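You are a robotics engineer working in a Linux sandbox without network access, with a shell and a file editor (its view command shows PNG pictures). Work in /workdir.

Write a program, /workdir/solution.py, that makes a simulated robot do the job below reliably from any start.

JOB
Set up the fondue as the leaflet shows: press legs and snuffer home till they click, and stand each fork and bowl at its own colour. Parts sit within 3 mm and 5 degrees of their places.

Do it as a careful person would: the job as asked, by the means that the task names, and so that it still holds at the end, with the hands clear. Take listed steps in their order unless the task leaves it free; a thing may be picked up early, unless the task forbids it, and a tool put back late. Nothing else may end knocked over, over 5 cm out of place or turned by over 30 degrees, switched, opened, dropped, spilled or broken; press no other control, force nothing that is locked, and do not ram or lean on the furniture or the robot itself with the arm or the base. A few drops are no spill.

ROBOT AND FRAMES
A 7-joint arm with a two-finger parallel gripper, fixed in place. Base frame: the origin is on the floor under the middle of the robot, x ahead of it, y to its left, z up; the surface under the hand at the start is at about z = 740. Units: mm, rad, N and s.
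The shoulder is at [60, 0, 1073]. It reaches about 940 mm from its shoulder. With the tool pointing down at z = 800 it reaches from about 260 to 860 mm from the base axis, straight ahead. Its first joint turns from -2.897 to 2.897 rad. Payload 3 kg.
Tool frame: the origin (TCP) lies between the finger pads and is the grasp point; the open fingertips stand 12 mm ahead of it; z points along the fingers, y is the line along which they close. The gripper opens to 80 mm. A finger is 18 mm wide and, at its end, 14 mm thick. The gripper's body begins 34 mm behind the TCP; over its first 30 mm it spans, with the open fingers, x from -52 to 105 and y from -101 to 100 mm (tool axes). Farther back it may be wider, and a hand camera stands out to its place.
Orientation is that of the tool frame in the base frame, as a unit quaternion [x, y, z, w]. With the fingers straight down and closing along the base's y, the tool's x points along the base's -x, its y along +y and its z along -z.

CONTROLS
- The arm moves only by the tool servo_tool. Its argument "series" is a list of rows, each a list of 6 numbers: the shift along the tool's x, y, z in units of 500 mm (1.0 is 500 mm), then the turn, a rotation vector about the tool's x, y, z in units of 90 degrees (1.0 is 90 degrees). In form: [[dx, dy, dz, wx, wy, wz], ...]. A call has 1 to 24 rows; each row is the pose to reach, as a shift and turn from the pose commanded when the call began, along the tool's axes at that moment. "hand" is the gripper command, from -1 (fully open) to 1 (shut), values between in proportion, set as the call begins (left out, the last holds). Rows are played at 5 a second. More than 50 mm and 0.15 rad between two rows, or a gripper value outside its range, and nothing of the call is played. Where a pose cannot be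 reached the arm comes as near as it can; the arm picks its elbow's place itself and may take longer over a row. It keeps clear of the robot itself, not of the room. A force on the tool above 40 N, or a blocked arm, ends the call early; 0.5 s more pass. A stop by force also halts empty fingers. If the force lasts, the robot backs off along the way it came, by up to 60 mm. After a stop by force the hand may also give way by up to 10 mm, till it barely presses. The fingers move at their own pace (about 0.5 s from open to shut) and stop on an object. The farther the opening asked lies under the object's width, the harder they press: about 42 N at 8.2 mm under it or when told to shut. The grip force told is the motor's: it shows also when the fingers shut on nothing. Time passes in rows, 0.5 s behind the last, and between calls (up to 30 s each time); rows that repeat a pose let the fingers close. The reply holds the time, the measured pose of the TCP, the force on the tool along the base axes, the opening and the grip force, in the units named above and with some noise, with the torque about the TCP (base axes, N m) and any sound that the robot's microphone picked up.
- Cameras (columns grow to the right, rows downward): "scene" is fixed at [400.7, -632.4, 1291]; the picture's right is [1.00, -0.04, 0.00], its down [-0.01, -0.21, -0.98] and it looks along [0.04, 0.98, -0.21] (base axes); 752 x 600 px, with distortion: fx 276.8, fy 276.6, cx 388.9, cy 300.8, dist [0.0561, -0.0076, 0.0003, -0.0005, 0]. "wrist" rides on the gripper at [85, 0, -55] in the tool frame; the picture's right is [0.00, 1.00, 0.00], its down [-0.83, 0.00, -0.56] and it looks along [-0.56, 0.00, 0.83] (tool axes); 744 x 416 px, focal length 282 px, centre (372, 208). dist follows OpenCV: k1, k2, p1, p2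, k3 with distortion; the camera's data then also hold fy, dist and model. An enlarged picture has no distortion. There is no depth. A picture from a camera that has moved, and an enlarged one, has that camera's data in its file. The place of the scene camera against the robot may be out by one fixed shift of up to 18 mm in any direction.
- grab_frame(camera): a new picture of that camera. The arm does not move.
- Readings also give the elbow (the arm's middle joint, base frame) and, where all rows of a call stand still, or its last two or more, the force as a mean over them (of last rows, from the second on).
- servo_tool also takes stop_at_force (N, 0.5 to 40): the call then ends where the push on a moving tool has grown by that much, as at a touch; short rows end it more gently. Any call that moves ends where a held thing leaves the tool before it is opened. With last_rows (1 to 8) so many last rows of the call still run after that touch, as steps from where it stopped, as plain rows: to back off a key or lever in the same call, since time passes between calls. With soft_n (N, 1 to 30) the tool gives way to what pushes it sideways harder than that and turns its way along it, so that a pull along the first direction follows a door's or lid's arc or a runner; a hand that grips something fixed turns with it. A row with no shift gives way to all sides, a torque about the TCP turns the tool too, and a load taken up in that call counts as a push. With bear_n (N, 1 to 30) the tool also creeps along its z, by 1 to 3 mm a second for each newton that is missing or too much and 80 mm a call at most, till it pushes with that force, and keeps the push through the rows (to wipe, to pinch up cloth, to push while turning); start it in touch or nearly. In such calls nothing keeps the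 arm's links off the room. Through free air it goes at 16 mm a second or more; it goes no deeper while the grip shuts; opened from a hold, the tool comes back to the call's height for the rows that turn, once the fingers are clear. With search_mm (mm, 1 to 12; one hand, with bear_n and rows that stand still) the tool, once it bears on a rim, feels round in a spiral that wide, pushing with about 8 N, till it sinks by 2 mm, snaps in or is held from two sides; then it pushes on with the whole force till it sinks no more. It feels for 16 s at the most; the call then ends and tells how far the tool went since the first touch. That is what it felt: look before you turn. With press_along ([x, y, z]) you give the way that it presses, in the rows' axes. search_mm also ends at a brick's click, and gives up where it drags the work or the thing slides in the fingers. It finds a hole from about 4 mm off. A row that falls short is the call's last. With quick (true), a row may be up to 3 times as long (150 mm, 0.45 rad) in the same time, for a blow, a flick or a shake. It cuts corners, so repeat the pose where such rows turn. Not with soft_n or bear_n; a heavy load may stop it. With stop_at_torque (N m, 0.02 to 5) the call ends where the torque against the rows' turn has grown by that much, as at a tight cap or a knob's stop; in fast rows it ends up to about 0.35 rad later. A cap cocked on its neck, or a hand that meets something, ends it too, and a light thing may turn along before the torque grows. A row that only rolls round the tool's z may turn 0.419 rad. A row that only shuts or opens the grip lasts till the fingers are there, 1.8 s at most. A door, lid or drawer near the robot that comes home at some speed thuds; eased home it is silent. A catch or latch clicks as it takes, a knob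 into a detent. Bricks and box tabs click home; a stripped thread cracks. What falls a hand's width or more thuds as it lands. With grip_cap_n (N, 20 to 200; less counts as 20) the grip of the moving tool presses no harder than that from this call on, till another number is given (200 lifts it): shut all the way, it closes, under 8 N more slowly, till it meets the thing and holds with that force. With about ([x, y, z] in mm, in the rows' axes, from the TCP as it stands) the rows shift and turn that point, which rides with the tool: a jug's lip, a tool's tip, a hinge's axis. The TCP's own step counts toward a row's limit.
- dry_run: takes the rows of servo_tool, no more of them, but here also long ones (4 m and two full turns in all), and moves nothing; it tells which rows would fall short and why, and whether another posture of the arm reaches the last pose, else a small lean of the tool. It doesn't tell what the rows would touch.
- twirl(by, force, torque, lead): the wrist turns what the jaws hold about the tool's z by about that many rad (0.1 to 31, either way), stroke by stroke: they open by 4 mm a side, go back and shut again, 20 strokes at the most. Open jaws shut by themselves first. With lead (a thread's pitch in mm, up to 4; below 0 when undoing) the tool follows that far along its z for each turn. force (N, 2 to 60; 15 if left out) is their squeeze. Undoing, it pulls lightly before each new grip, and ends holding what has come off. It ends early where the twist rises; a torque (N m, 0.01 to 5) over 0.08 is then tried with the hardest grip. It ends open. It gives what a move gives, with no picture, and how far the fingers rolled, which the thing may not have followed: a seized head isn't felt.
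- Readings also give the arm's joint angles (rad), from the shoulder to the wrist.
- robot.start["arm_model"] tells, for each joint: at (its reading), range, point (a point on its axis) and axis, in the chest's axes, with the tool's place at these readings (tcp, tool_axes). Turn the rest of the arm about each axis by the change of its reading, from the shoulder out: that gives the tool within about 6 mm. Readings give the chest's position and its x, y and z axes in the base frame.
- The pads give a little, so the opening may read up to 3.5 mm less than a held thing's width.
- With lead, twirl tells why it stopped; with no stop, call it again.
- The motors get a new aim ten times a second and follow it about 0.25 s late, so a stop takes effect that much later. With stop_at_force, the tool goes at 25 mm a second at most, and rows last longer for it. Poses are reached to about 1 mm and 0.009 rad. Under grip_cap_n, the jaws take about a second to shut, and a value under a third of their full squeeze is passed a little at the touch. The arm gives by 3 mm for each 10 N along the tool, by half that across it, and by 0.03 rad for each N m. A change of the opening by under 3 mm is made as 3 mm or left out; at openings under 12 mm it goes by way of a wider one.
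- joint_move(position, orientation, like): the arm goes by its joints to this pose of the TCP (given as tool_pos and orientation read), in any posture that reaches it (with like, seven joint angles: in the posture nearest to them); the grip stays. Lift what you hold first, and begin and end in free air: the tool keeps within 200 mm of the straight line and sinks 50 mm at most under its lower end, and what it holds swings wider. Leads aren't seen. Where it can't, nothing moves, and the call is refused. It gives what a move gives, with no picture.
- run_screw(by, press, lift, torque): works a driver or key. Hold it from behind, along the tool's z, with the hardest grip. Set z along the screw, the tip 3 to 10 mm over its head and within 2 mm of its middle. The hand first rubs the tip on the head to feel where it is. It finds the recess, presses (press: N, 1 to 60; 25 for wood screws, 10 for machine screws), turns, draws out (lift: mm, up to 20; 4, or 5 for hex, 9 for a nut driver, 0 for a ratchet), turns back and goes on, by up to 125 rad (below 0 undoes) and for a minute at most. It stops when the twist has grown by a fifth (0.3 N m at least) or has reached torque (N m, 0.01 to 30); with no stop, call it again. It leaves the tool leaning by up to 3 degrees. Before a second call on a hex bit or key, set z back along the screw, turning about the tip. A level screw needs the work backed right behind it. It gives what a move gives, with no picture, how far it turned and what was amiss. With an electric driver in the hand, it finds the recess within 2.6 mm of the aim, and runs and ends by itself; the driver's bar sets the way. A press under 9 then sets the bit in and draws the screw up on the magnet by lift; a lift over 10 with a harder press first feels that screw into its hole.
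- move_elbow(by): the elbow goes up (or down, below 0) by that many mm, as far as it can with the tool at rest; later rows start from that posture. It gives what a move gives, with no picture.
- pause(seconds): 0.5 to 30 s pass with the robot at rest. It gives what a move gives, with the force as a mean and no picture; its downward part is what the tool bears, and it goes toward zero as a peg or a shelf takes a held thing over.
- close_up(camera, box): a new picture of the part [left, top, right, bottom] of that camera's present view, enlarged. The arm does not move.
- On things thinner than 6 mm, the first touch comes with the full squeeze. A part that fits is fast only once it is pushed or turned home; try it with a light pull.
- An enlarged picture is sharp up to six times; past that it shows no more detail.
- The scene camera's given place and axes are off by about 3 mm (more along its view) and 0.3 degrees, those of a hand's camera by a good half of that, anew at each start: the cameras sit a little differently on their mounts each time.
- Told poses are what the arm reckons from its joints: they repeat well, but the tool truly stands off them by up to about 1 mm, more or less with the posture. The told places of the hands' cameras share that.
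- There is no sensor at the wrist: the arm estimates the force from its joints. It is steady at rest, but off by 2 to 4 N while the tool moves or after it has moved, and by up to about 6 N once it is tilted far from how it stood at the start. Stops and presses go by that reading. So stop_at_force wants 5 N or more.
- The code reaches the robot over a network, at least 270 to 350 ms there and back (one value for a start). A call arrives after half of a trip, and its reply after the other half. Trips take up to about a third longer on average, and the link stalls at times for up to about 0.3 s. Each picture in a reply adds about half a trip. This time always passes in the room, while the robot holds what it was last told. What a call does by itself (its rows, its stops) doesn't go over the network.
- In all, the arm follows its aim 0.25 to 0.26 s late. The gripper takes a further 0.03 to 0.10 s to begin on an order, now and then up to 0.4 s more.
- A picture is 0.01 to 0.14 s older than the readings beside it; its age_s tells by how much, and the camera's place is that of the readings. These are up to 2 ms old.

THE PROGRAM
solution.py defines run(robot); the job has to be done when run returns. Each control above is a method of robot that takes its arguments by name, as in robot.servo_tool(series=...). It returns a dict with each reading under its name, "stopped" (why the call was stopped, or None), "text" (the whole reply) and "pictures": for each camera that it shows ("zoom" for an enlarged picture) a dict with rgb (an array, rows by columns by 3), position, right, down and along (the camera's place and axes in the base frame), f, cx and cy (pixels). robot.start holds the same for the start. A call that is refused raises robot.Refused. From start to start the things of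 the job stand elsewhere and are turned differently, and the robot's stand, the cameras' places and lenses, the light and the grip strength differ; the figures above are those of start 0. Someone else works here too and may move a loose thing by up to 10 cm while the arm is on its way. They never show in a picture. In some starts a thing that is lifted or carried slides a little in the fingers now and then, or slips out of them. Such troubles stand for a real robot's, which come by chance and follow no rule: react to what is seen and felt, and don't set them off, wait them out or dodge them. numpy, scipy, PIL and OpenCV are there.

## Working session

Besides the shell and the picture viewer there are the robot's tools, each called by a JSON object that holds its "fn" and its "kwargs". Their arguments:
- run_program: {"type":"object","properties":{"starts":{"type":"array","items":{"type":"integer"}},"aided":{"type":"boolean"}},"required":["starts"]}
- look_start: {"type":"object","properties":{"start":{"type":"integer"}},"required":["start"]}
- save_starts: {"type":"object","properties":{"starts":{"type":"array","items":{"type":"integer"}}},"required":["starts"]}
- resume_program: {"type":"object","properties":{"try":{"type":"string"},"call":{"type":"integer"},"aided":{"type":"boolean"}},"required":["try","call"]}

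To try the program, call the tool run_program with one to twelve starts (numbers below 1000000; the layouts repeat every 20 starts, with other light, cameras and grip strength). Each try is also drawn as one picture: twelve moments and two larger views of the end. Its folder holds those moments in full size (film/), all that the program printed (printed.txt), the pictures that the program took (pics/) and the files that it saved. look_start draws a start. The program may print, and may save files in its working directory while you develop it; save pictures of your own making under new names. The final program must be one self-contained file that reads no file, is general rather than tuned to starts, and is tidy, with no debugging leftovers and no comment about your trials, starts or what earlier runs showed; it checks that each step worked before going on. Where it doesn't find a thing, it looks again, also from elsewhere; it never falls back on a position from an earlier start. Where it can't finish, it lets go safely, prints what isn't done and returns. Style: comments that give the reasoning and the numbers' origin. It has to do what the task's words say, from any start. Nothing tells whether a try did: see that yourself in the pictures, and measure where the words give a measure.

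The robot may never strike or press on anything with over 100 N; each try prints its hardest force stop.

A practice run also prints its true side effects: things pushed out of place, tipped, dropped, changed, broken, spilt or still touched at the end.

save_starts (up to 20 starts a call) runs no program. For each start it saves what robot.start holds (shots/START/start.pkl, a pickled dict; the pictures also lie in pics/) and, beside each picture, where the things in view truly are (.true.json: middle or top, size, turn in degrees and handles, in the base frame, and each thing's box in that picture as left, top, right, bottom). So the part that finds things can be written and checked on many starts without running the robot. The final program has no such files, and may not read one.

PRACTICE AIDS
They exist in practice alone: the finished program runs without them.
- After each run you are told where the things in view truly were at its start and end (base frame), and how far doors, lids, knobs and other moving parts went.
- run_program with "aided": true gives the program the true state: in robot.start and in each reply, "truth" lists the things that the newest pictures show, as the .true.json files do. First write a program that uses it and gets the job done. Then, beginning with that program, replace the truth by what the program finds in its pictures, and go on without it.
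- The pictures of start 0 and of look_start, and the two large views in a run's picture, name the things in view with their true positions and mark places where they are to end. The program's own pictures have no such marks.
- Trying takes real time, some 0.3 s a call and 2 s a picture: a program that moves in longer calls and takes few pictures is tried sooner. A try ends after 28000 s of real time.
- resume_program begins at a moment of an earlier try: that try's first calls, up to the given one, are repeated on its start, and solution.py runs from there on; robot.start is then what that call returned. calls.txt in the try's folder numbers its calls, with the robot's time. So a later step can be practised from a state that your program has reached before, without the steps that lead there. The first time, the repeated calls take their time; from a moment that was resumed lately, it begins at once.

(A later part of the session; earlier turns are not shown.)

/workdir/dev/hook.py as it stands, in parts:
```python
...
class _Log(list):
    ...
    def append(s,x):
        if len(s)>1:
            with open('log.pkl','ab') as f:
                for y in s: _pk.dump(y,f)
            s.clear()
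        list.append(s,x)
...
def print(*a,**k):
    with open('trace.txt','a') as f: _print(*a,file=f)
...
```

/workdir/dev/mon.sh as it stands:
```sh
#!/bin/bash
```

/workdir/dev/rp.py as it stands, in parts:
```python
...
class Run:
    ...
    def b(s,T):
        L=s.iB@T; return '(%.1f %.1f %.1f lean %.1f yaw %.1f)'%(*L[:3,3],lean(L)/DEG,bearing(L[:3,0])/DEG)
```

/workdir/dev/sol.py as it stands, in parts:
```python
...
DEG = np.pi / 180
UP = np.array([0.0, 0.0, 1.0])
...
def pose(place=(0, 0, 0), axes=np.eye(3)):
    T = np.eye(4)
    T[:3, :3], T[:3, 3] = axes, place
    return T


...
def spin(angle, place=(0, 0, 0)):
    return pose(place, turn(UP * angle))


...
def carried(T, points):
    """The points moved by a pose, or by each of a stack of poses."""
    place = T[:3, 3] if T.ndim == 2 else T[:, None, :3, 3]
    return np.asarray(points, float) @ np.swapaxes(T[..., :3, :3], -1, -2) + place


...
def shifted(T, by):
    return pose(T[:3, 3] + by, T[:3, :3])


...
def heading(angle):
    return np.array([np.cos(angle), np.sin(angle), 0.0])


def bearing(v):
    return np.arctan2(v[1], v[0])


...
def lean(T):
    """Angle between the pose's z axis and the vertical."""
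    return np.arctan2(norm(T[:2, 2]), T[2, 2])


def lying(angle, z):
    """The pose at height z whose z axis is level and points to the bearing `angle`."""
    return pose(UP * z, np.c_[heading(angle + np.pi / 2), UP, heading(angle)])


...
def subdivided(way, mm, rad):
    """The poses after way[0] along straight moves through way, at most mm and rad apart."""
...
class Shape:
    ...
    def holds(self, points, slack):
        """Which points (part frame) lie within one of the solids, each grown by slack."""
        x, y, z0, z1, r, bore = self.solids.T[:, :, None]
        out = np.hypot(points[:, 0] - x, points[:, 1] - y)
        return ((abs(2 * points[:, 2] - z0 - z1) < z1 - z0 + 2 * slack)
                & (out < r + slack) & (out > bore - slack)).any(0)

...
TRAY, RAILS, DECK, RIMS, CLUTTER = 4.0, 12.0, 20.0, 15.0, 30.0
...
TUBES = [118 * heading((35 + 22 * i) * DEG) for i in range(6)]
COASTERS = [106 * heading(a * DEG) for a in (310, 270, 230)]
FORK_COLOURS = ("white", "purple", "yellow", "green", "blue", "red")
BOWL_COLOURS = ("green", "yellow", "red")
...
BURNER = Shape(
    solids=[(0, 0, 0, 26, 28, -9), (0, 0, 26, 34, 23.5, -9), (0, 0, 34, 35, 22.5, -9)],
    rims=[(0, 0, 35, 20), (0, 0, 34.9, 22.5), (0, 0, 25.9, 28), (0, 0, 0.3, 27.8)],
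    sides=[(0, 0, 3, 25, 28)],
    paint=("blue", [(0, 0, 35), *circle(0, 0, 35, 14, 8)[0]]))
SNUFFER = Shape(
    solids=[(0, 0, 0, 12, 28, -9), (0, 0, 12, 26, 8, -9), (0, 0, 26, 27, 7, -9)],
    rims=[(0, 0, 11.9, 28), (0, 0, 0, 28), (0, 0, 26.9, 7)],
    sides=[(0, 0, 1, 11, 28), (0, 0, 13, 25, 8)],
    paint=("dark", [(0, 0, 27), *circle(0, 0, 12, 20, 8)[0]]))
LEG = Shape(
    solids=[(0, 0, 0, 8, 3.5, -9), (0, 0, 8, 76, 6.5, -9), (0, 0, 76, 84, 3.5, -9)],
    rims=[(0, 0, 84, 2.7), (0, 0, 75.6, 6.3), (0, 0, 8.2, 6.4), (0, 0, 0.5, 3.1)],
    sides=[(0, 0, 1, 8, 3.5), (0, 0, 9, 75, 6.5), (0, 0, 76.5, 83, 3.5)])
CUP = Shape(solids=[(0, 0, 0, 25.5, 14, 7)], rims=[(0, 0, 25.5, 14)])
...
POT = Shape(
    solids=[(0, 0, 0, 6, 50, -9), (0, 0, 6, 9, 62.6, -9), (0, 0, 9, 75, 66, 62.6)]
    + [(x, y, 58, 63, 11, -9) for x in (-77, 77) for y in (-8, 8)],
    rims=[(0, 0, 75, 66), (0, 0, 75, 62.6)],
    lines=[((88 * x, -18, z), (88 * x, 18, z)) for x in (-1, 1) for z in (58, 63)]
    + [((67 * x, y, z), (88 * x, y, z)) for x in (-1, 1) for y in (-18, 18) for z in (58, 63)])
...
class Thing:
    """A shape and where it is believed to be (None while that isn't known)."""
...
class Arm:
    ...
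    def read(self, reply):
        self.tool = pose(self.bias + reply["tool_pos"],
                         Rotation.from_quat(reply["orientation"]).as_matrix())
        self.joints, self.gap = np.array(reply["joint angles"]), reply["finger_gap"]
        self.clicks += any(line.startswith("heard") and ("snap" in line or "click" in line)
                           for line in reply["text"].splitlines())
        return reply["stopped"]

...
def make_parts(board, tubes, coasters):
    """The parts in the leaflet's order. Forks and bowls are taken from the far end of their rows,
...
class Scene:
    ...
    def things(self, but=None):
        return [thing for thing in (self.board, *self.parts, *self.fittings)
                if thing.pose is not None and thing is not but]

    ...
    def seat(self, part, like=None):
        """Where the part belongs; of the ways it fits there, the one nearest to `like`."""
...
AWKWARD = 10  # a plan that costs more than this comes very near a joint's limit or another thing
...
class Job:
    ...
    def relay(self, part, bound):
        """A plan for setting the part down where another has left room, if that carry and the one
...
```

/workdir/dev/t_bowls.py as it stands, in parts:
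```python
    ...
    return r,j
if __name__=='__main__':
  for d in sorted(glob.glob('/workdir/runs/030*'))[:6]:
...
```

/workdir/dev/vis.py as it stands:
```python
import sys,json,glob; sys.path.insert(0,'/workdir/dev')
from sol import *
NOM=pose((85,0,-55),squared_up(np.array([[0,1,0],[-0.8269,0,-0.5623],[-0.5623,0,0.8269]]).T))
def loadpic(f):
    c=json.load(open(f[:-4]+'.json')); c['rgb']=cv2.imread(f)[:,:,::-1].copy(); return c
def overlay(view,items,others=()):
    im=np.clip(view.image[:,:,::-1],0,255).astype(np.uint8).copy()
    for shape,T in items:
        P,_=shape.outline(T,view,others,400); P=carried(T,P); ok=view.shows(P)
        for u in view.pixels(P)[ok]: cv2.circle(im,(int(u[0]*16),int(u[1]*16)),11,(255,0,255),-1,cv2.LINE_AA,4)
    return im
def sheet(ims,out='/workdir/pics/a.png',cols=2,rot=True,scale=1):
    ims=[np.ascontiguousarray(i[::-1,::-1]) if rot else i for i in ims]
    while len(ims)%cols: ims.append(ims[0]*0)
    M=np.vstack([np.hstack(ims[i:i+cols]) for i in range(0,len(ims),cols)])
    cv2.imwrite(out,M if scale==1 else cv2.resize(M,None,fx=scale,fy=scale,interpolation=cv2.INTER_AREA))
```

```bash
cd /workdir; awk -F'[][ ]' '$2>=1460 && $2<=1520' runs/033_start77/trace.txt | cut -c1-250; grep BOARD runs/033_start77/trace.txt | cut -c1-60
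```

```text
[1462 4774s]    see board v1462 (0.3 -0.1 0.1 lean 0.0 yaw -0) score 0.73 moved [ 0.1 -0.2  0.1]
[1462 4774s]    see green bowl v1462 (68.2 -81.0 19.8 lean 0.1 yaw 80) score 0.79 moved [ 0.2  0.1 -0.2]
[1462 4774s]   at seat True off [ 0.2  0.  -0.2] lean 0.1
[1462 4774s]   SITS green bowl True off [ 0.2  0.  -0.2]
[1462 4779s] PLAN yellow bowl (-208.5 -22.0 3.6 lean 0.1 yaw 1) 5.4s cost 5.62 grip 1.50 pick (-212.5 -21.6 32.6 lean 134.0 yaw -7) end (-2.0 -109.5 81.0 lean 134.0 yaw 60) n 17
[1467 4798s]    see yellow bowl v1467 (-208.3 -22.2 3.7 lean 0.1 yaw 1) score 0.95 moved [-0.  -0.3  0.2]
[1470 4805s]    see yellow bowl v1470 (-208.3 -22.1 3.7 lean 0.1 yaw 1) score 0.91 moved [ 0.2  0.1 -0. ]
[1471 4809s]   took gap 55.3 held [ 0.7  0.  -1.1]
[1473 4814s]    held yellow bowl v1473 shift [0. 0. 0.] turn [-0. -0.  0.] score 0.91 (-208.2 -23.1 52.5 lean 0.1 yaw 1) WHOLE
[1474 4824s]     servo_tool STOP stopped in row 10: the held thing left the tool; the commanded pose is now  [] z 820.9 gap 0.0
[1474 4824s] MISHAP in bring stopped in row 10: the held thing left the tool
[1480 4834s]    cand yellow bowl v1480 0.6s (-121.0 -117.5 3.1 lean 0.1 yaw -2) 0.93 | (-121.1 -117.5 3.1 lean 0.1 yaw -7) 0.93 | (-120.8 -117.5 3.6 lean 0.2 yaw 1) 0.92
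[1484 4844s]    see yellow bowl v1484 (-122.4 -117.5 -0.4 lean 0.1 yaw -1) score 0.92 moved [-1.   1.  -3.5]
[1484 4844s]    see yellow bowl v1484 (-122.4 -117.3 -0.3 lean 0.0 yaw -3) score 0.93 moved [-0.9  1.1 -3.4]
[1484 4846s] PLAN yellow bowl (-122.4 -117.3 -0.3 lean 0.0 yaw -3) 1.3s cost 20.05 grip 0.80 pick (-123.1 -121.3 28.7 lean 156.0 yaw -100) end (-0.5 -110.0 81.0 lean 156.0 yaw -98) n 2
[1484 4849s] PLAN yellow bowl (394.3 -132.8 3.3 lean 0.1 yaw 2) 2.8s cost 4.55 grip 0.50 pick (395.5 -136.7 32.3 lean 149.9 yaw -73) end (-1.5 -109.7 123.5 lean 150.0 yaw -113) n 2
[1484 4851s] PLAN yellow bowl (393.4 -42.7 3.4 lean 0.1 yaw 2) 2.3s cost 4.47 grip 0.50 pick (392.1 -46.4 32.4 lean 150.1 yaw -110) end (-1.5 -109.7 95.4 lean 150.0 yaw -112) n 17
[1484 4854s] PLAN yellow bowl (257.6 68.6 4.1 lean 0.1 yaw 0) 2.8s cost 4.74 grip 0.50 pick (258.2 64.7 33.1 lean 150.0 yaw -82) end (-1.5 -109.7 95.4 lean 150.0 yaw -112) n 17
[1484 4860s] PLAN yellow bowl (-122.4 -117.3 -0.3 lean 0.0 yaw -3) 6.3s cost 12.53 grip 0.50 pick (-125.4 -120.1 28.7 lean 150.0 yaw -138) end (390.4 -45.3 214.3 lean 150.1 yaw -140) n 2
[1487 4884s]    jump err 0.02
[1487 4884s] MISHAP in go the arm finds no posture for it
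[1490 4890s] PLAN yellow bowl (-122.4 -117.3 -0.3 lean 0.0 yaw -3) 1.3s cost 18.96 grip 0.80 pick (-123.1 -121.3 28.7 lean 156.0 yaw -100) end (-0.5 -110.0 81.0 lean 156.0 yaw -98) n 2
[1490 4893s] PLAN yellow bowl (394.3 -132.8 3.3 lean 0.1 yaw 2) 2.5s cost 4.40 grip 0.50 pick (392.9 -136.6 32.3 lean 150.0 yaw -110) end (-1.5 -109.7 95.4 lean 150.0 yaw -112) n 17
[1490 4895s] PLAN yellow bowl (393.4 -42.7 3.4 lean 0.1 yaw 2) 1.9s cost 4.24 grip 0.50 pick (392.1 -46.4 32.4 lean 150.1 yaw -110) end (-1.5 -109.7 95.4 lean 150.0 yaw -112) n 17
[1490 4897s] PLAN yellow bowl (257.6 68.6 4.1 lean 0.1 yaw 0) 1.9s cost 4.67 grip 0.50 pick (259.2 64.9 33.1 lean 150.0 yaw -67) end (-1.5 -109.7 145.5 lean 150.0 yaw -112) n 17
[1490 4903s] PLAN yellow bowl (-122.4 -117.3 -0.3 lean 0.0 yaw -3) 6.2s cost 13.13 grip 0.50 pick (-125.4 -120.1 28.7 lean 150.0 yaw -138) end (390.4 -45.3 214.3 lean 150.1 yaw -140) n 2
[1493 4922s]    jump err 0.02
[1493 4922s] MISHAP in go the arm finds no posture for it
[1496 4928s] PLAN yellow bowl (-122.4 -117.3 -0.3 lean 0.0 yaw -3) 1.4s cost 18.96 grip 0.80 pick (-123.1 -121.3 28.7 lean 156.0 yaw -100) end (-0.5 -110.0 81.0 lean 156.0 yaw -98) n 2
[1496 4930s] PLAN yellow bowl (394.3 -132.8 3.3 lean 0.1 yaw 2) 2.5s cost 4.40 grip 0.50 pick (392.9 -136.6 32.3 lean 150.0 yaw -110) end (-1.5 -109.7 95.4 lean 150.0 yaw -112) n 17
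[1496 4932s] PLAN yellow bowl (393.4 -42.7 3.4 lean 0.1 yaw 2) 2.2s cost 4.24 grip 0.50 pick (392.1 -46.4 32.4 lean 150.1 yaw -110) end (-1.5 -109.7 95.4 lean 150.0 yaw -112) n 17
[1496 4934s] PLAN yellow bowl (257.6 68.6 4.1 lean 0.1 yaw 0) 2.0s cost 4.67 grip 0.50 pick (259.2 64.9 33.1 lean 150.0 yaw -67) end (-1.5 -109.7 145.5 lean 150.0 yaw -112) n 17
[1496 4941s] PLAN yellow bowl (-122.4 -117.3 -0.3 lean 0.0 yaw -3) 6.6s cost 14.13 grip 0.50 pick (-125.4 -120.1 28.7 lean 150.0 yaw -138) end (390.4 -45.3 214.3 lean 150.1 yaw -140) n 2
[1499 4961s]    jump err 0.03
[1499 4961s] MISHAP in go the arm finds no posture for it
[1502 4966s] PLAN yellow bowl (-122.4 -117.3 -0.3 lean 0.0 yaw -3) 1.4s cost 18.96 grip 0.80 pick (-123.1 -121.3 28.7 lean 156.0 yaw -100) end (-0.5 -110.0 81.0 lean 156.0 yaw -98) n 2
[1502 4969s] PLAN yellow bowl (394.3 -132.8 3.3 lean 0.1 yaw 2) 2.4s cost 4.40 grip 0.50 pick (392.9 -136.6 32.3 lean 150.0 yaw -110) end (-1.5 -109.7 95.4 lean 150.0 yaw -112) n 17
[1502 4971s] PLAN yellow bowl (393.4 -42.7 3.4 lean 0.1 yaw 2) 1.8s cost 4.24 grip 0.50 pick (392.1 -46.4 32.4 lean 150.1 yaw -110) end (-1.5 -109.7 95.4 lean 150.0 yaw -112) n 17
[1502 4972s] PLAN yellow bowl (257.6 68.6 4.1 lean 0.1 yaw 0) 1.6s cost 4.68 grip 0.50 pick (259.2 64.9 33.1 lean 150.0 yaw -67) end (-1.5 -109.7 145.5 lean 150.0 yaw -112) n 17
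[1502 4978s] PLAN yellow bowl (-122.4 -117.3 -0.3 lean 0.0 yaw -3) 6.0s cost 15.13 grip 0.50 pick (-125.4 -120.1 28.7 lean 150.0 yaw -138) end (390.4 -45.3 214.3 lean 150.1 yaw -140) n 2
[1505 4996s]    jump err 0.02
[1505 4996s] MISHAP in go the arm finds no posture for it
[1508 5002s] PLAN yellow bowl (-122.4 -117.3 -0.3 lean 0.0 yaw -3) 1.3s cost 18.96 grip 0.80 pick (-123.1 -121.3 28.7 lean 156.0 yaw -100) end (-0.5 -110.0 81.0 lean 156.0 yaw -98) n 2
[1508 5004s] PLAN yellow bowl (394.3 -132.8 3.3 lean 0.1 yaw 2) 2.5s cost 4.40 grip 0.50 pick (392.9 -136.6 32.3 lean 150.0 yaw -110) end (-1.5 -109.7 95.4 lean 150.0 yaw -112) n 17
[1508 5006s] PLAN yellow bowl (393.4 -42.7 3.4 lean 0.1 yaw 2) 2.2s cost 4.24 grip 0.50 pick (392.1 -46.4 32.4 lean 150.1 yaw -110) end (-1.5 -109.7 95.4 lean 150.0 yaw -112) n 17
[1508 5008s] PLAN yellow bowl (257.6 68.6 4.1 lean 0.1 yaw 0) 1.8s cost 4.68 grip 0.50 pick (259.2 64.9 33.1 lean 150.0 yaw -67) end (-1.5 -109.7 145.5 lean 150.0 yaw -112) n 17
[1508 5014s] PLAN yellow bowl (-122.4 -117.3 -0.3 lean 0.0 yaw -3) 6.2s cost 16.13 grip 0.50 pick (-125.4 -120.1 28.7 lean 150.0 yaw -138) end (390.4 -45.3 214.3 lean 150.1 yaw -140) n 2
[1508 5020s] PLAN yellow bowl (-122.4 -117.3 -0.3 lean 0.0 yaw -3) 6.0s cost 15.52 grip 0.50 pick (-125.4 -120.1 28.7 lean 150.0 yaw -138) end (391.3 -135.4 165.9 lean 150.0 yaw -140) n 2
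[1511 5043s]    jump err 0.03
[1511 5043s] MISHAP in go the arm finds no posture for it
[1514 5049s] PLAN red bowl (-207.9 -121.8 4.0 lean 0.1 yaw -1) 2.2s cost 4.53 grip 0.50 pick (-205.1 -124.7 33.0 lean 149.9 yaw -46) end (-69.2 -85.1 81.0 lean 150.0 yaw -105) n 2
[1517 5059s]    jump err 0.02
[1520 5064s]    see red bowl v1520 (-207.8 -122.0 3.7 lean 0.1 yaw -1) score 0.90 moved [ 0.  -0.2 -0.3]
[13 49s] BOARD [433.8 358.1 739.6] -45.29 mount [-0.31 -0.19
```

View /workdir/runs/033_start77/film.png

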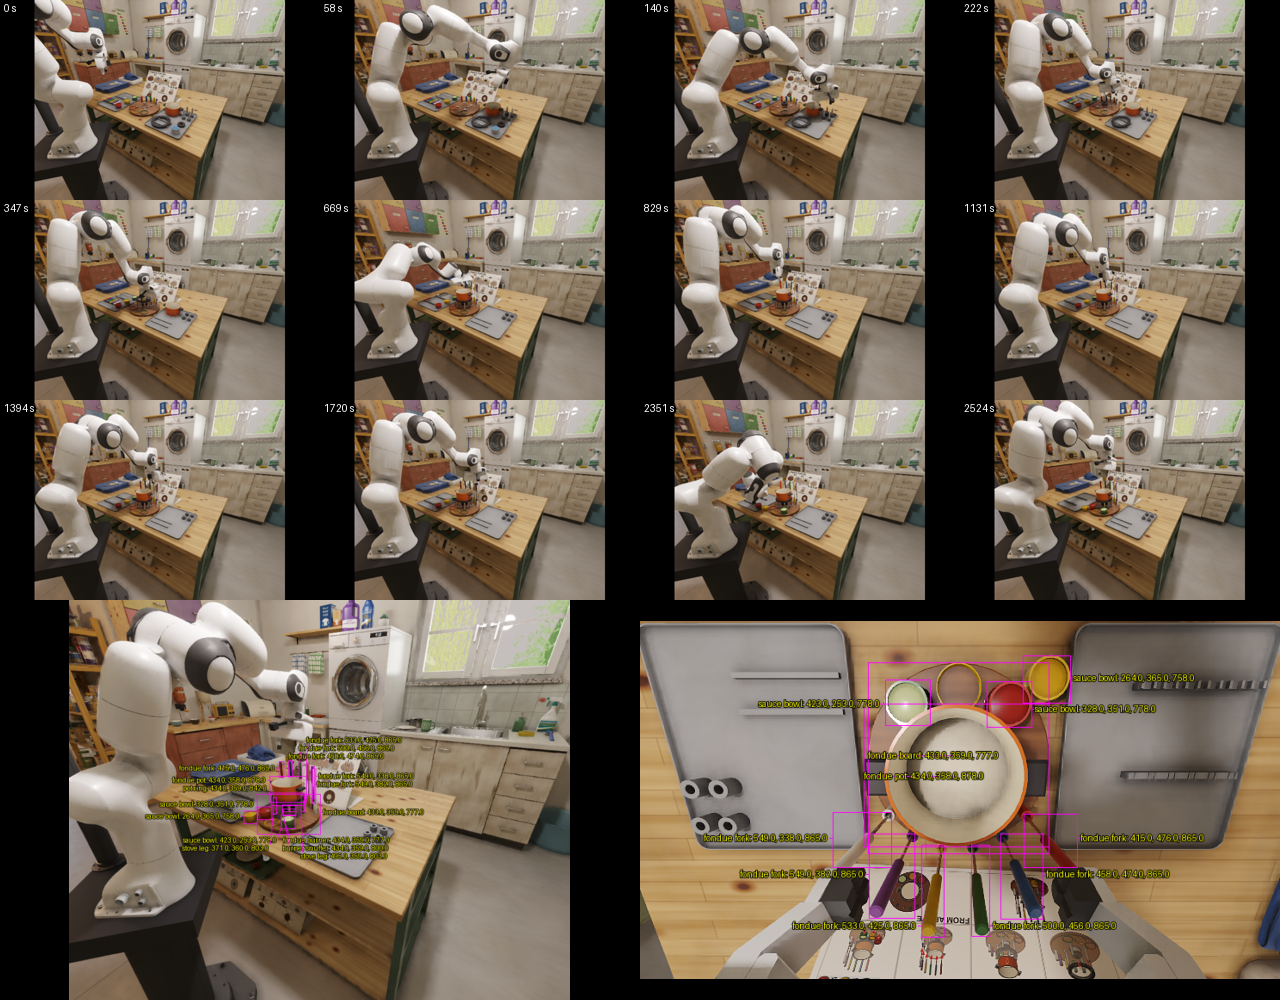

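```bash
cd /workdir
cat > dev/mc.py <<'E'
"""mc.py KIND SEED N: drops a part along its carry and asks the planner for a way on"""
from rp import *
import re,sys
kind,seed,N=sys.argv[1],int(sys.argv[2]),int(sys.argv[3])
rng=np.random.default_rng(seed)
dirs=sorted(glob.glob('/workdir/runs/033_*'))
RUNS={}
def setup(d,idx):
    if d not in RUNS: RUNS[d]=Run(d)
    r=RUNS[d]; j=r.job; txt=open(d+'/trace.txt').read(); sc=j.scene
    sc.parts=r.P=make_parts(j.board,list(zip(FORK_COLOURS,TUBES)),list(zip(BOWL_COLOURS,COASTERS))); sc.fittings=[]
    for i,p in enumerate(r.P):
        m=re.search(r'\[(\d+) \S+ PLAN %s \((\S+) (\S+) (\S+) lean (\S+) yaw (\S+)\)'%p.name,txt); x,y,z,l,w=map(float,m.groups()[1:])
        p.pose=r.B@(shifted(lying((w-90)*DEG,z),np.array([x,y,0])) if l>45 else spin(w*DEG,np.array([x,y,z])))
        if p.shape is LEG: sc.fittings.append(Thing('cup',CUP,p.pose))
        if i==idx: n=int(m[1])
    if hasattr(sc,'note_spots'): sc.note_spots()
    else: sc.floor_spots=[p.pose for p in r.P[:8] if p.shape in (BURNER,SNUFFER,POT)]
    for p in r.P[:idx]: p.pose=sc.seat(p); p.done=True
    e=[x[2] for x in r.log[:n+1] if 'joint angles' in x[2]][-1]; j.arm.read(e); j.arm.aim=j.arm.tool
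    return r,j,r.P[idx]
def floor_at(x,y):
    return DECK if np.hypot(x,y)<140 else TRAY if 160<abs(x)<470 and -165<y<135 else 0
def clear(r,p):
    axis=carried(p.pose,np.outer(np.linspace(0.02,0.98,40),UP*p.shape.height))
    if p.shape.height<50 or p.stands_free:
        pts=p.hull+UP*0.7
        return not any(o.shape.holds(carried(inv(o.pose),pts),-0.3).any() for o in r.scene.things(p))
    return not any(o.shape.holds(carried(inv(o.pose),axis),1.5).any() for o in r.scene.things(p))
def dropped(r,j,p):
    start=r.iB@p.pose; pl=j.plan(p,r.scene.seat(p))
    way=subdivided(pl.way,10,0.1)
    for _ in range(300):
        T=r.iB@way[rng.integers(len(way))]@inv(pl.tool)
        c=carried(T,p.shape.middle)+rng.normal(size=3)*(15 if p.stands_free else 35)
        if c[1]<-175: continue
        if p.stands_free: p.pose=r.B@pose((c[0],c[1],floor_at(*c[:2])))
        else:
            a=rng.uniform(0,2*np.pi) if p.shape is LEG or lean(T)<0.5 else bearing(T[:3,2])+rng.normal()*0.5
            ends=[c+heading(a)*s*p.shape.height for s in np.linspace(-.5,.5,9)]
            if max(e[1] for e in ends)>185: continue
            z=max(floor_at(*e[:2]) for e in ends)
            p.pose=r.B@shifted(lying(a,z+p.girth),ends[0]*(1,1,0))
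        if clear(r,p): return True
if __name__=='__main__':
  ok=0;tot=0
  for it in range(N):
    d=dirs[rng.integers(len(dirs))]
    idx={'bowl':14+rng.integers(3),'fork':8+rng.integers(6),'leg':2+rng.integers(4),'burner':0,'snuffer':1,'ring':6,'pot':7}[kind]
    r,j,p=setup(d,idx)
    if not dropped(r,j,p): continue
    p.untouched=False; t=time.time()
    plan=j.plan(p,r.scene.seat(p)); direct=plan.cost
    if plan.cost>AWKWARD: plan=j.relay(p,plan.cost-3) or plan
    tot+=1; ok+=plan.cost<AWKWARD
    print(d[-2:],p.name,r.b(p.pose),'mid',carried(r.iB,p.middle).round()[:2],'direct %.1f'%direct,'relay %.1f'%plan.cost if plan.relay else '','%.0fs'%(time.time()-t),'' if plan.cost<AWKWARD else 'BAD' if plan.grip else 'NONE',flush=True)
  print('ok',ok,'of',tot)
E
cd dev; export OMP_NUM_THREADS=1; (timeout 570 python3 mc.py bowl 1 30 > /tmp/b1.txt 2>&1 & timeout 570 python3 mc.py fork 1 60 > /tmp/f1.txt 2>&1; wait); cat /tmp/b1.txt /tmp/f1.txt
```

```text
81 yellow bowl (-226.2 -32.6 4.0 lean 0.0 yaw 0.0) mid [-226.  -33.] direct 5.9  3s 
77 green bowl (-87.2 15.5 20.0 lean 0.0 yaw 0.0) mid [-87.  16.] direct inf  3s NONE
86 yellow bowl (-132.9 -106.1 0.0 lean 0.0 yaw -0.0) mid [-133. -106.] direct 4.7  1s 
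85 yellow bowl (-196.8 -62.2 4.0 lean 0.0 yaw 0.0) mid [-197.  -62.] direct 4.0  1s 
81 yellow bowl (-1.8 -106.0 20.0 lean 0.0 yaw 0.0) mid [  -2. -106.] direct 5.2  1s 
81 yellow bowl (-50.1 -124.9 20.0 lean 0.0 yaw 0.0) mid [ -50. -125.] direct 4.8  2s 
86 yellow bowl (-109.2 -128.3 0.0 lean 0.0 yaw -0.0) mid [-109. -128.] direct 4.3  1s 
76 red bowl (-75.8 -93.8 20.0 lean 0.0 yaw 0.0) mid [-76. -94.] direct 1.6  0s 
78 green bowl (-205.5 70.9 4.0 lean 0.0 yaw -0.0) mid [-206.   71.] direct 6.3  2s 
86 red bowl (-59.3 -88.3 20.0 lean 0.0 yaw -0.0) mid [-59. -88.] direct 3.6  0s 
77 yellow bowl (-192.0 -33.1 4.0 lean 0.0 yaw 0.0) mid [-192.  -33.] direct 5.6  3s 
81 red bowl (-167.4 -142.2 4.0 lean 0.0 yaw 0.0) mid [-167. -142.] direct 4.1  4s 
78 green bowl (-187.0 77.1 4.0 lean 0.0 yaw -0.0) mid [-187.   77.] direct 6.5  1s 
84 yellow bowl (-164.3 -83.7 4.0 lean 0.0 yaw -0.0) mid [-164.  -84.] direct 4.3  1s 
76 red bowl (-176.3 -116.1 4.0 lean 0.0 yaw 0.0) mid [-176. -116.] direct 1.9  0s 
81 green bowl (-180.6 43.6 4.0 lean 0.0 yaw 0.0) mid [-181.   44.] direct 6.4  2s 
79 green bowl (-166.0 42.1 4.0 lean 0.0 yaw 0.0) mid [-166.   42.] direct 6.9  1s 
82 yellow bowl (-157.1 -143.6 0.0 lean 0.0 yaw 0.0) mid [-157. -144.] direct 4.7  2s 
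86 yellow bowl (-225.0 -38.6 4.0 lean 0.0 yaw -0.0) mid [-225.  -39.] direct 4.6  2s 
84 green bowl (-180.6 49.0 4.0 lean 0.0 yaw -0.0) mid [-181.   49.] direct 6.1  1s 
87 red bowl (-90.1 -86.2 20.0 lean 0.0 yaw 0.0) mid [-90. -86.] direct 2.9  1s 
77 yellow bowl (-164.6 -75.5 4.0 lean 0.0 yaw 0.0) mid [-165.  -76.] direct 11.1 relay 6.0 12s 
77 red bowl (-129.1 -117.5 0.0 lean 0.0 yaw 0.0) mid [-129. -118.] direct 4.3  2s 
84 green bowl (89.0 -73.5 20.0 lean 0.0 yaw -0.0) mid [ 89. -73.] direct 1.7  1s 
78 red bowl (-150.5 -101.7 0.0 lean 0.0 yaw -0.0) mid [-151. -102.] direct 3.6  1s 
78 yellow bowl (-59.9 -113.7 20.0 lean 0.0 yaw -0.0) mid [ -60. -114.] direct 4.6  2s 
79 yellow bowl (-219.1 15.2 4.0 lean 0.0 yaw 0.0) mid [-219.   15.] direct 4.6  2s 
78 yellow bowl (-60.6 -110.6 20.0 lean 0.0 yaw -0.0) mid [ -61. -111.] direct 4.7  2s 
85 green bowl (-172.5 65.8 4.0 lean 0.0 yaw 0.0) mid [-172.   66.] direct 6.9  2s 
82 green bowl (-65.9 -7.7 20.0 lean 0.0 yaw 0.0) mid [-66.  -8.] direct inf  3s NONE
ok 28 of 30
81 blue fork (-406.3 114.5 10.0 lean 90.0 yaw -13.5) mid [-431.   12.] direct inf  0s NONE
77 yellow fork (-154.1 170.5 26.0 lean 90.0 yaw 6.2) mid [-143.   66.] direct inf  0s NONE
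81 white fork (-7.1 92.3 26.0 lean 90.0 yaw -61.1) mid [-99.  42.] direct 4.7  3s 
83 white fork (-249.8 60.7 10.0 lean 90.0 yaw -0.6) mid [-251.  -44.] direct inf  0s NONE
84 blue fork (-448.2 82.2 10.0 lean 90.0 yaw 35.6) mid [-387.   -3.] direct inf  0s NONE
79 white fork (-149.5 147.7 26.0 lean 90.0 yaw 5.7) mid [-139.   43.] direct inf  0s NONE
81 blue fork (-280.5 107.6 10.0 lean 90.0 yaw 7.2) mid [-267.    3.] direct inf  0s NONE
77 red fork (-357.9 70.2 10.0 lean 90.0 yaw -17.0) mid [-389.  -30.] direct 3.5  0s 
85 green fork (-407.5 154.1 10.0 lean 90.0 yaw 9.3) mid [-391.   50.] direct 9.6  1s 
79 red fork (-120.1 -48.3 26.0 lean 90.0 yaw -128.7) mid [-202.   17.] direct inf  0s NONE
87 white fork (-146.0 135.4 26.0 lean 90.0 yaw 5.6) mid [-136.   31.] direct inf  0s NONE
76 blue fork (-307.5 78.8 10.0 lean 90.0 yaw 8.4) mid [-292.  -25.] direct inf  0s NONE
82 red fork (-353.6 148.3 10.0 lean 90.0 yaw -10.2) mid [-372.   45.] direct 3.5  1s 
84 yellow fork (89.6 137.1 6.0 lean 90.0 yaw -98.3) mid [-14. 152.] direct inf  0s NONE
85 white fork (-93.2 168.6 26.0 lean 90.0 yaw -8.6) mid [-109.   65.] direct inf  0s NONE
83 white fork (-129.4 103.6 26.0 lean 90.0 yaw 1.0) mid [-128.   -1.] direct inf  0s NONE
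76 red fork (-324.6 38.4 10.0 lean 90.0 yaw -46.2) mid [-400.  -34.] direct inf  1s NONE
79 red fork (-119.2 -21.2 26.0 lean 90.0 yaw 123.2) mid [-31.  36.] direct inf  0s NONE
84 green fork (-345.3 73.2 10.0 lean 90.0 yaw 24.9) mid [-301.  -22.] direct 8.1  0s 
76 blue fork (-365.9 86.0 10.0 lean 90.0 yaw 7.4) mid [-352.  -18.] direct inf  0s NONE
87 white fork (134.2 162.1 26.0 lean 90.0 yaw -62.7) mid [ 41. 114.] direct inf  0s NONE
Traceback (most recent call last):
  File "/workdir/dev/mc.py", line 51, in <module>
    if not dropped(r,j,p): continue
           ~~~~~~~^^^^^^^
  File "/workdir/dev/mc.py", line 32, in dropped
    way=subdivided(pl.way,10,0.1)
  File "/workdir/dev/sol.py", line 116, in subdivided
    for A, B in zip(way, way[1:]):
                         ~~~^^^^
TypeError: 'NoneType' object is not subscriptable
```

```bash
cd /workdir; ls; wc -l src/*.py; ps aux | grep mon.sh | head -3; cat dev/build.sh; cat dev/mc.py
```

```text
__pycache__
dev
pics
runs
shots
solution.py
src
start0
   337 src/a_shapes.py
   280 src/b_vision.py
   220 src/c_planning.py
   151 src/d_arm.py
   243 src/e_scene.py
   796 src/f_job.py
  2027 total
agent     8829  0.0  0.1   5392  4240 ?        S    Jan02   0:01 bash dev/mon.sh
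agent    21949  0.0  0.0   3748  2300 ?        R    00:02   0:00 grep mon.sh
#!/bin/bash
# build.sh [dev]: concatenates src/*.py; with "dev" the recorder is appended
cd /workdir; cat src/*.py > dev/sol.py; cp dev/sol.py solution.py
if [ "$1" = dev ]; then cat dev/hook.py >> solution.py; fi
python3 -m py_compile solution.py && wc -l solution.py
"""mc.py KIND SEED N: drops a part along its carry and asks the planner for a way on"""
from rp import *
import re,sys
kind,seed,N=sys.argv[1],int(sys.argv[2]),int(sys.argv[3])
rng=np.random.default_rng(seed)
dirs=sorted(glob.glob('/workdir/runs/033_*'))
RUNS={}
def setup(d,idx):
    if d not in RUNS: RUNS[d]=Run(d)
    r=RUNS[d]; j=r.job; txt=open(d+'/trace.txt').read(); sc=j.scene
    sc.parts=r.P=make_parts(j.board,list(zip(FORK_COLOURS,TUBES)),list(zip(BOWL_COLOURS,COASTERS))); sc.fittings=[]
    for i,p in enumerate(r.P):
        m=re.search(r'\[(\d+) \S+ PLAN %s \((\S+) (\S+) (\S+) lean (\S+) yaw (\S+)\)'%p.name,txt); x,y,z,l,w=map(float,m.groups()[1:])
        p.pose=r.B@(shifted(lying((w-90)*DEG,z),np.array([x,y,0])) if l>45 else spin(w*DEG,np.array([x,y,z])))
        if p.shape is LEG: sc.fittings.append(Thing('cup',CUP,p.pose))
        if i==idx: n=int(m[1])
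    if hasattr(sc,'note_spots'): sc.note_spots()
    else: sc.floor_spots=[p.pose for p in r.P[:8] if p.shape in (BURNER,SNUFFER,POT)]
    for p in r.P[:idx]: p.pose=sc.seat(p); p.done=True
    e=[x[2] for x in r.log[:n+1] if 'joint angles' in x[2]][-1]; j.arm.read(e); j.arm.aim=j.arm.tool
    return r,j,r.P[idx]
def floor_at(x,y):
    return DECK if np.hypot(x,y)<140 else TRAY if 160<abs(x)<470 and -165<y<135 else 0
def clear(r,p):
    axis=carried(p.pose,np.outer(np.linspace(0.02,0.98,40),UP*p.shape.height))
    if p.shape.height<50 or p.stands_free:
        pts=p.hull+UP*0.7
        return not any(o.shape.holds(carried(inv(o.pose),pts),-0.3).any() for o in r.scene.things(p))
    return not any(o.shape.holds(carried(inv(o.pose),axis),1.5).any() for o in r.scene.things(p))
def dropped(r,j,p):
    start=r.iB@p.pose; pl=j.plan(p,r.scene.seat(p))
    way=subdivided(pl.way,10,0.1)
    for _ in range(300):
        T=r.iB@way[rng.integers(len(way))]@inv(pl.tool)
        c=carried(T,p.shape.middle)+rng.normal(size=3)*(15 if p.stands_free else 35)
        if c[1]<-175: continue
        if p.stands_free: p.pose=r.B@pose((c[0],c[1],floor_at(*c[:2])))
        else:
            a=rng.uniform(0,2*np.pi) if p.shape is LEG or lean(T)<0.5 else bearing(T[:3,2])+rng.normal()*0.5
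            ends=[c+heading(a)*s*p.shape.height for s in np.linspace(-.5,.5,9)]
            if max(e[1] for e in ends)>185: continue
            z=max(floor_at(*e[:2]) for e in ends)
            p.pose=r.B@shifted(lying(a,z+p.girth),ends[0]*(1,1,0))
        if clear(r,p): return True
if __name__=='__main__':
  ok=0;tot=0
  for it in range(N):
    d=dirs[rng.integers(len(dirs))]
    idx={'bowl':14+rng.integers(3),'fork':8+rng.integers(6),'leg':2+rng.integers(4),'burner':0,'snuffer':1,'ring':6,'pot':7}[kind]
    r,j,p=setup(d,idx)
    if not dropped(r,j,p): continue
    p.untouched=False; t=time.time()
    plan=j.plan(p,r.scene.seat(p)); direct=plan.cost
    if plan.cost>AWKWARD: plan=j.relay(p,plan.cost-3) or plan
    tot+=1; ok+=plan.cost<AWKWARD
    print(d[-2:],p.name,r.b(p.pose),'mid',carried(r.iB,p.middle).round()[:2],'direct %.1f'%direct,'relay %.1f'%plan.cost if plan.relay else '','%.0fs'%(time.time()-t),'' if plan.cost<AWKWARD else 'BAD' if plan.grip else 'NONE',flush=True)
  print('ok',ok,'of',tot)
```

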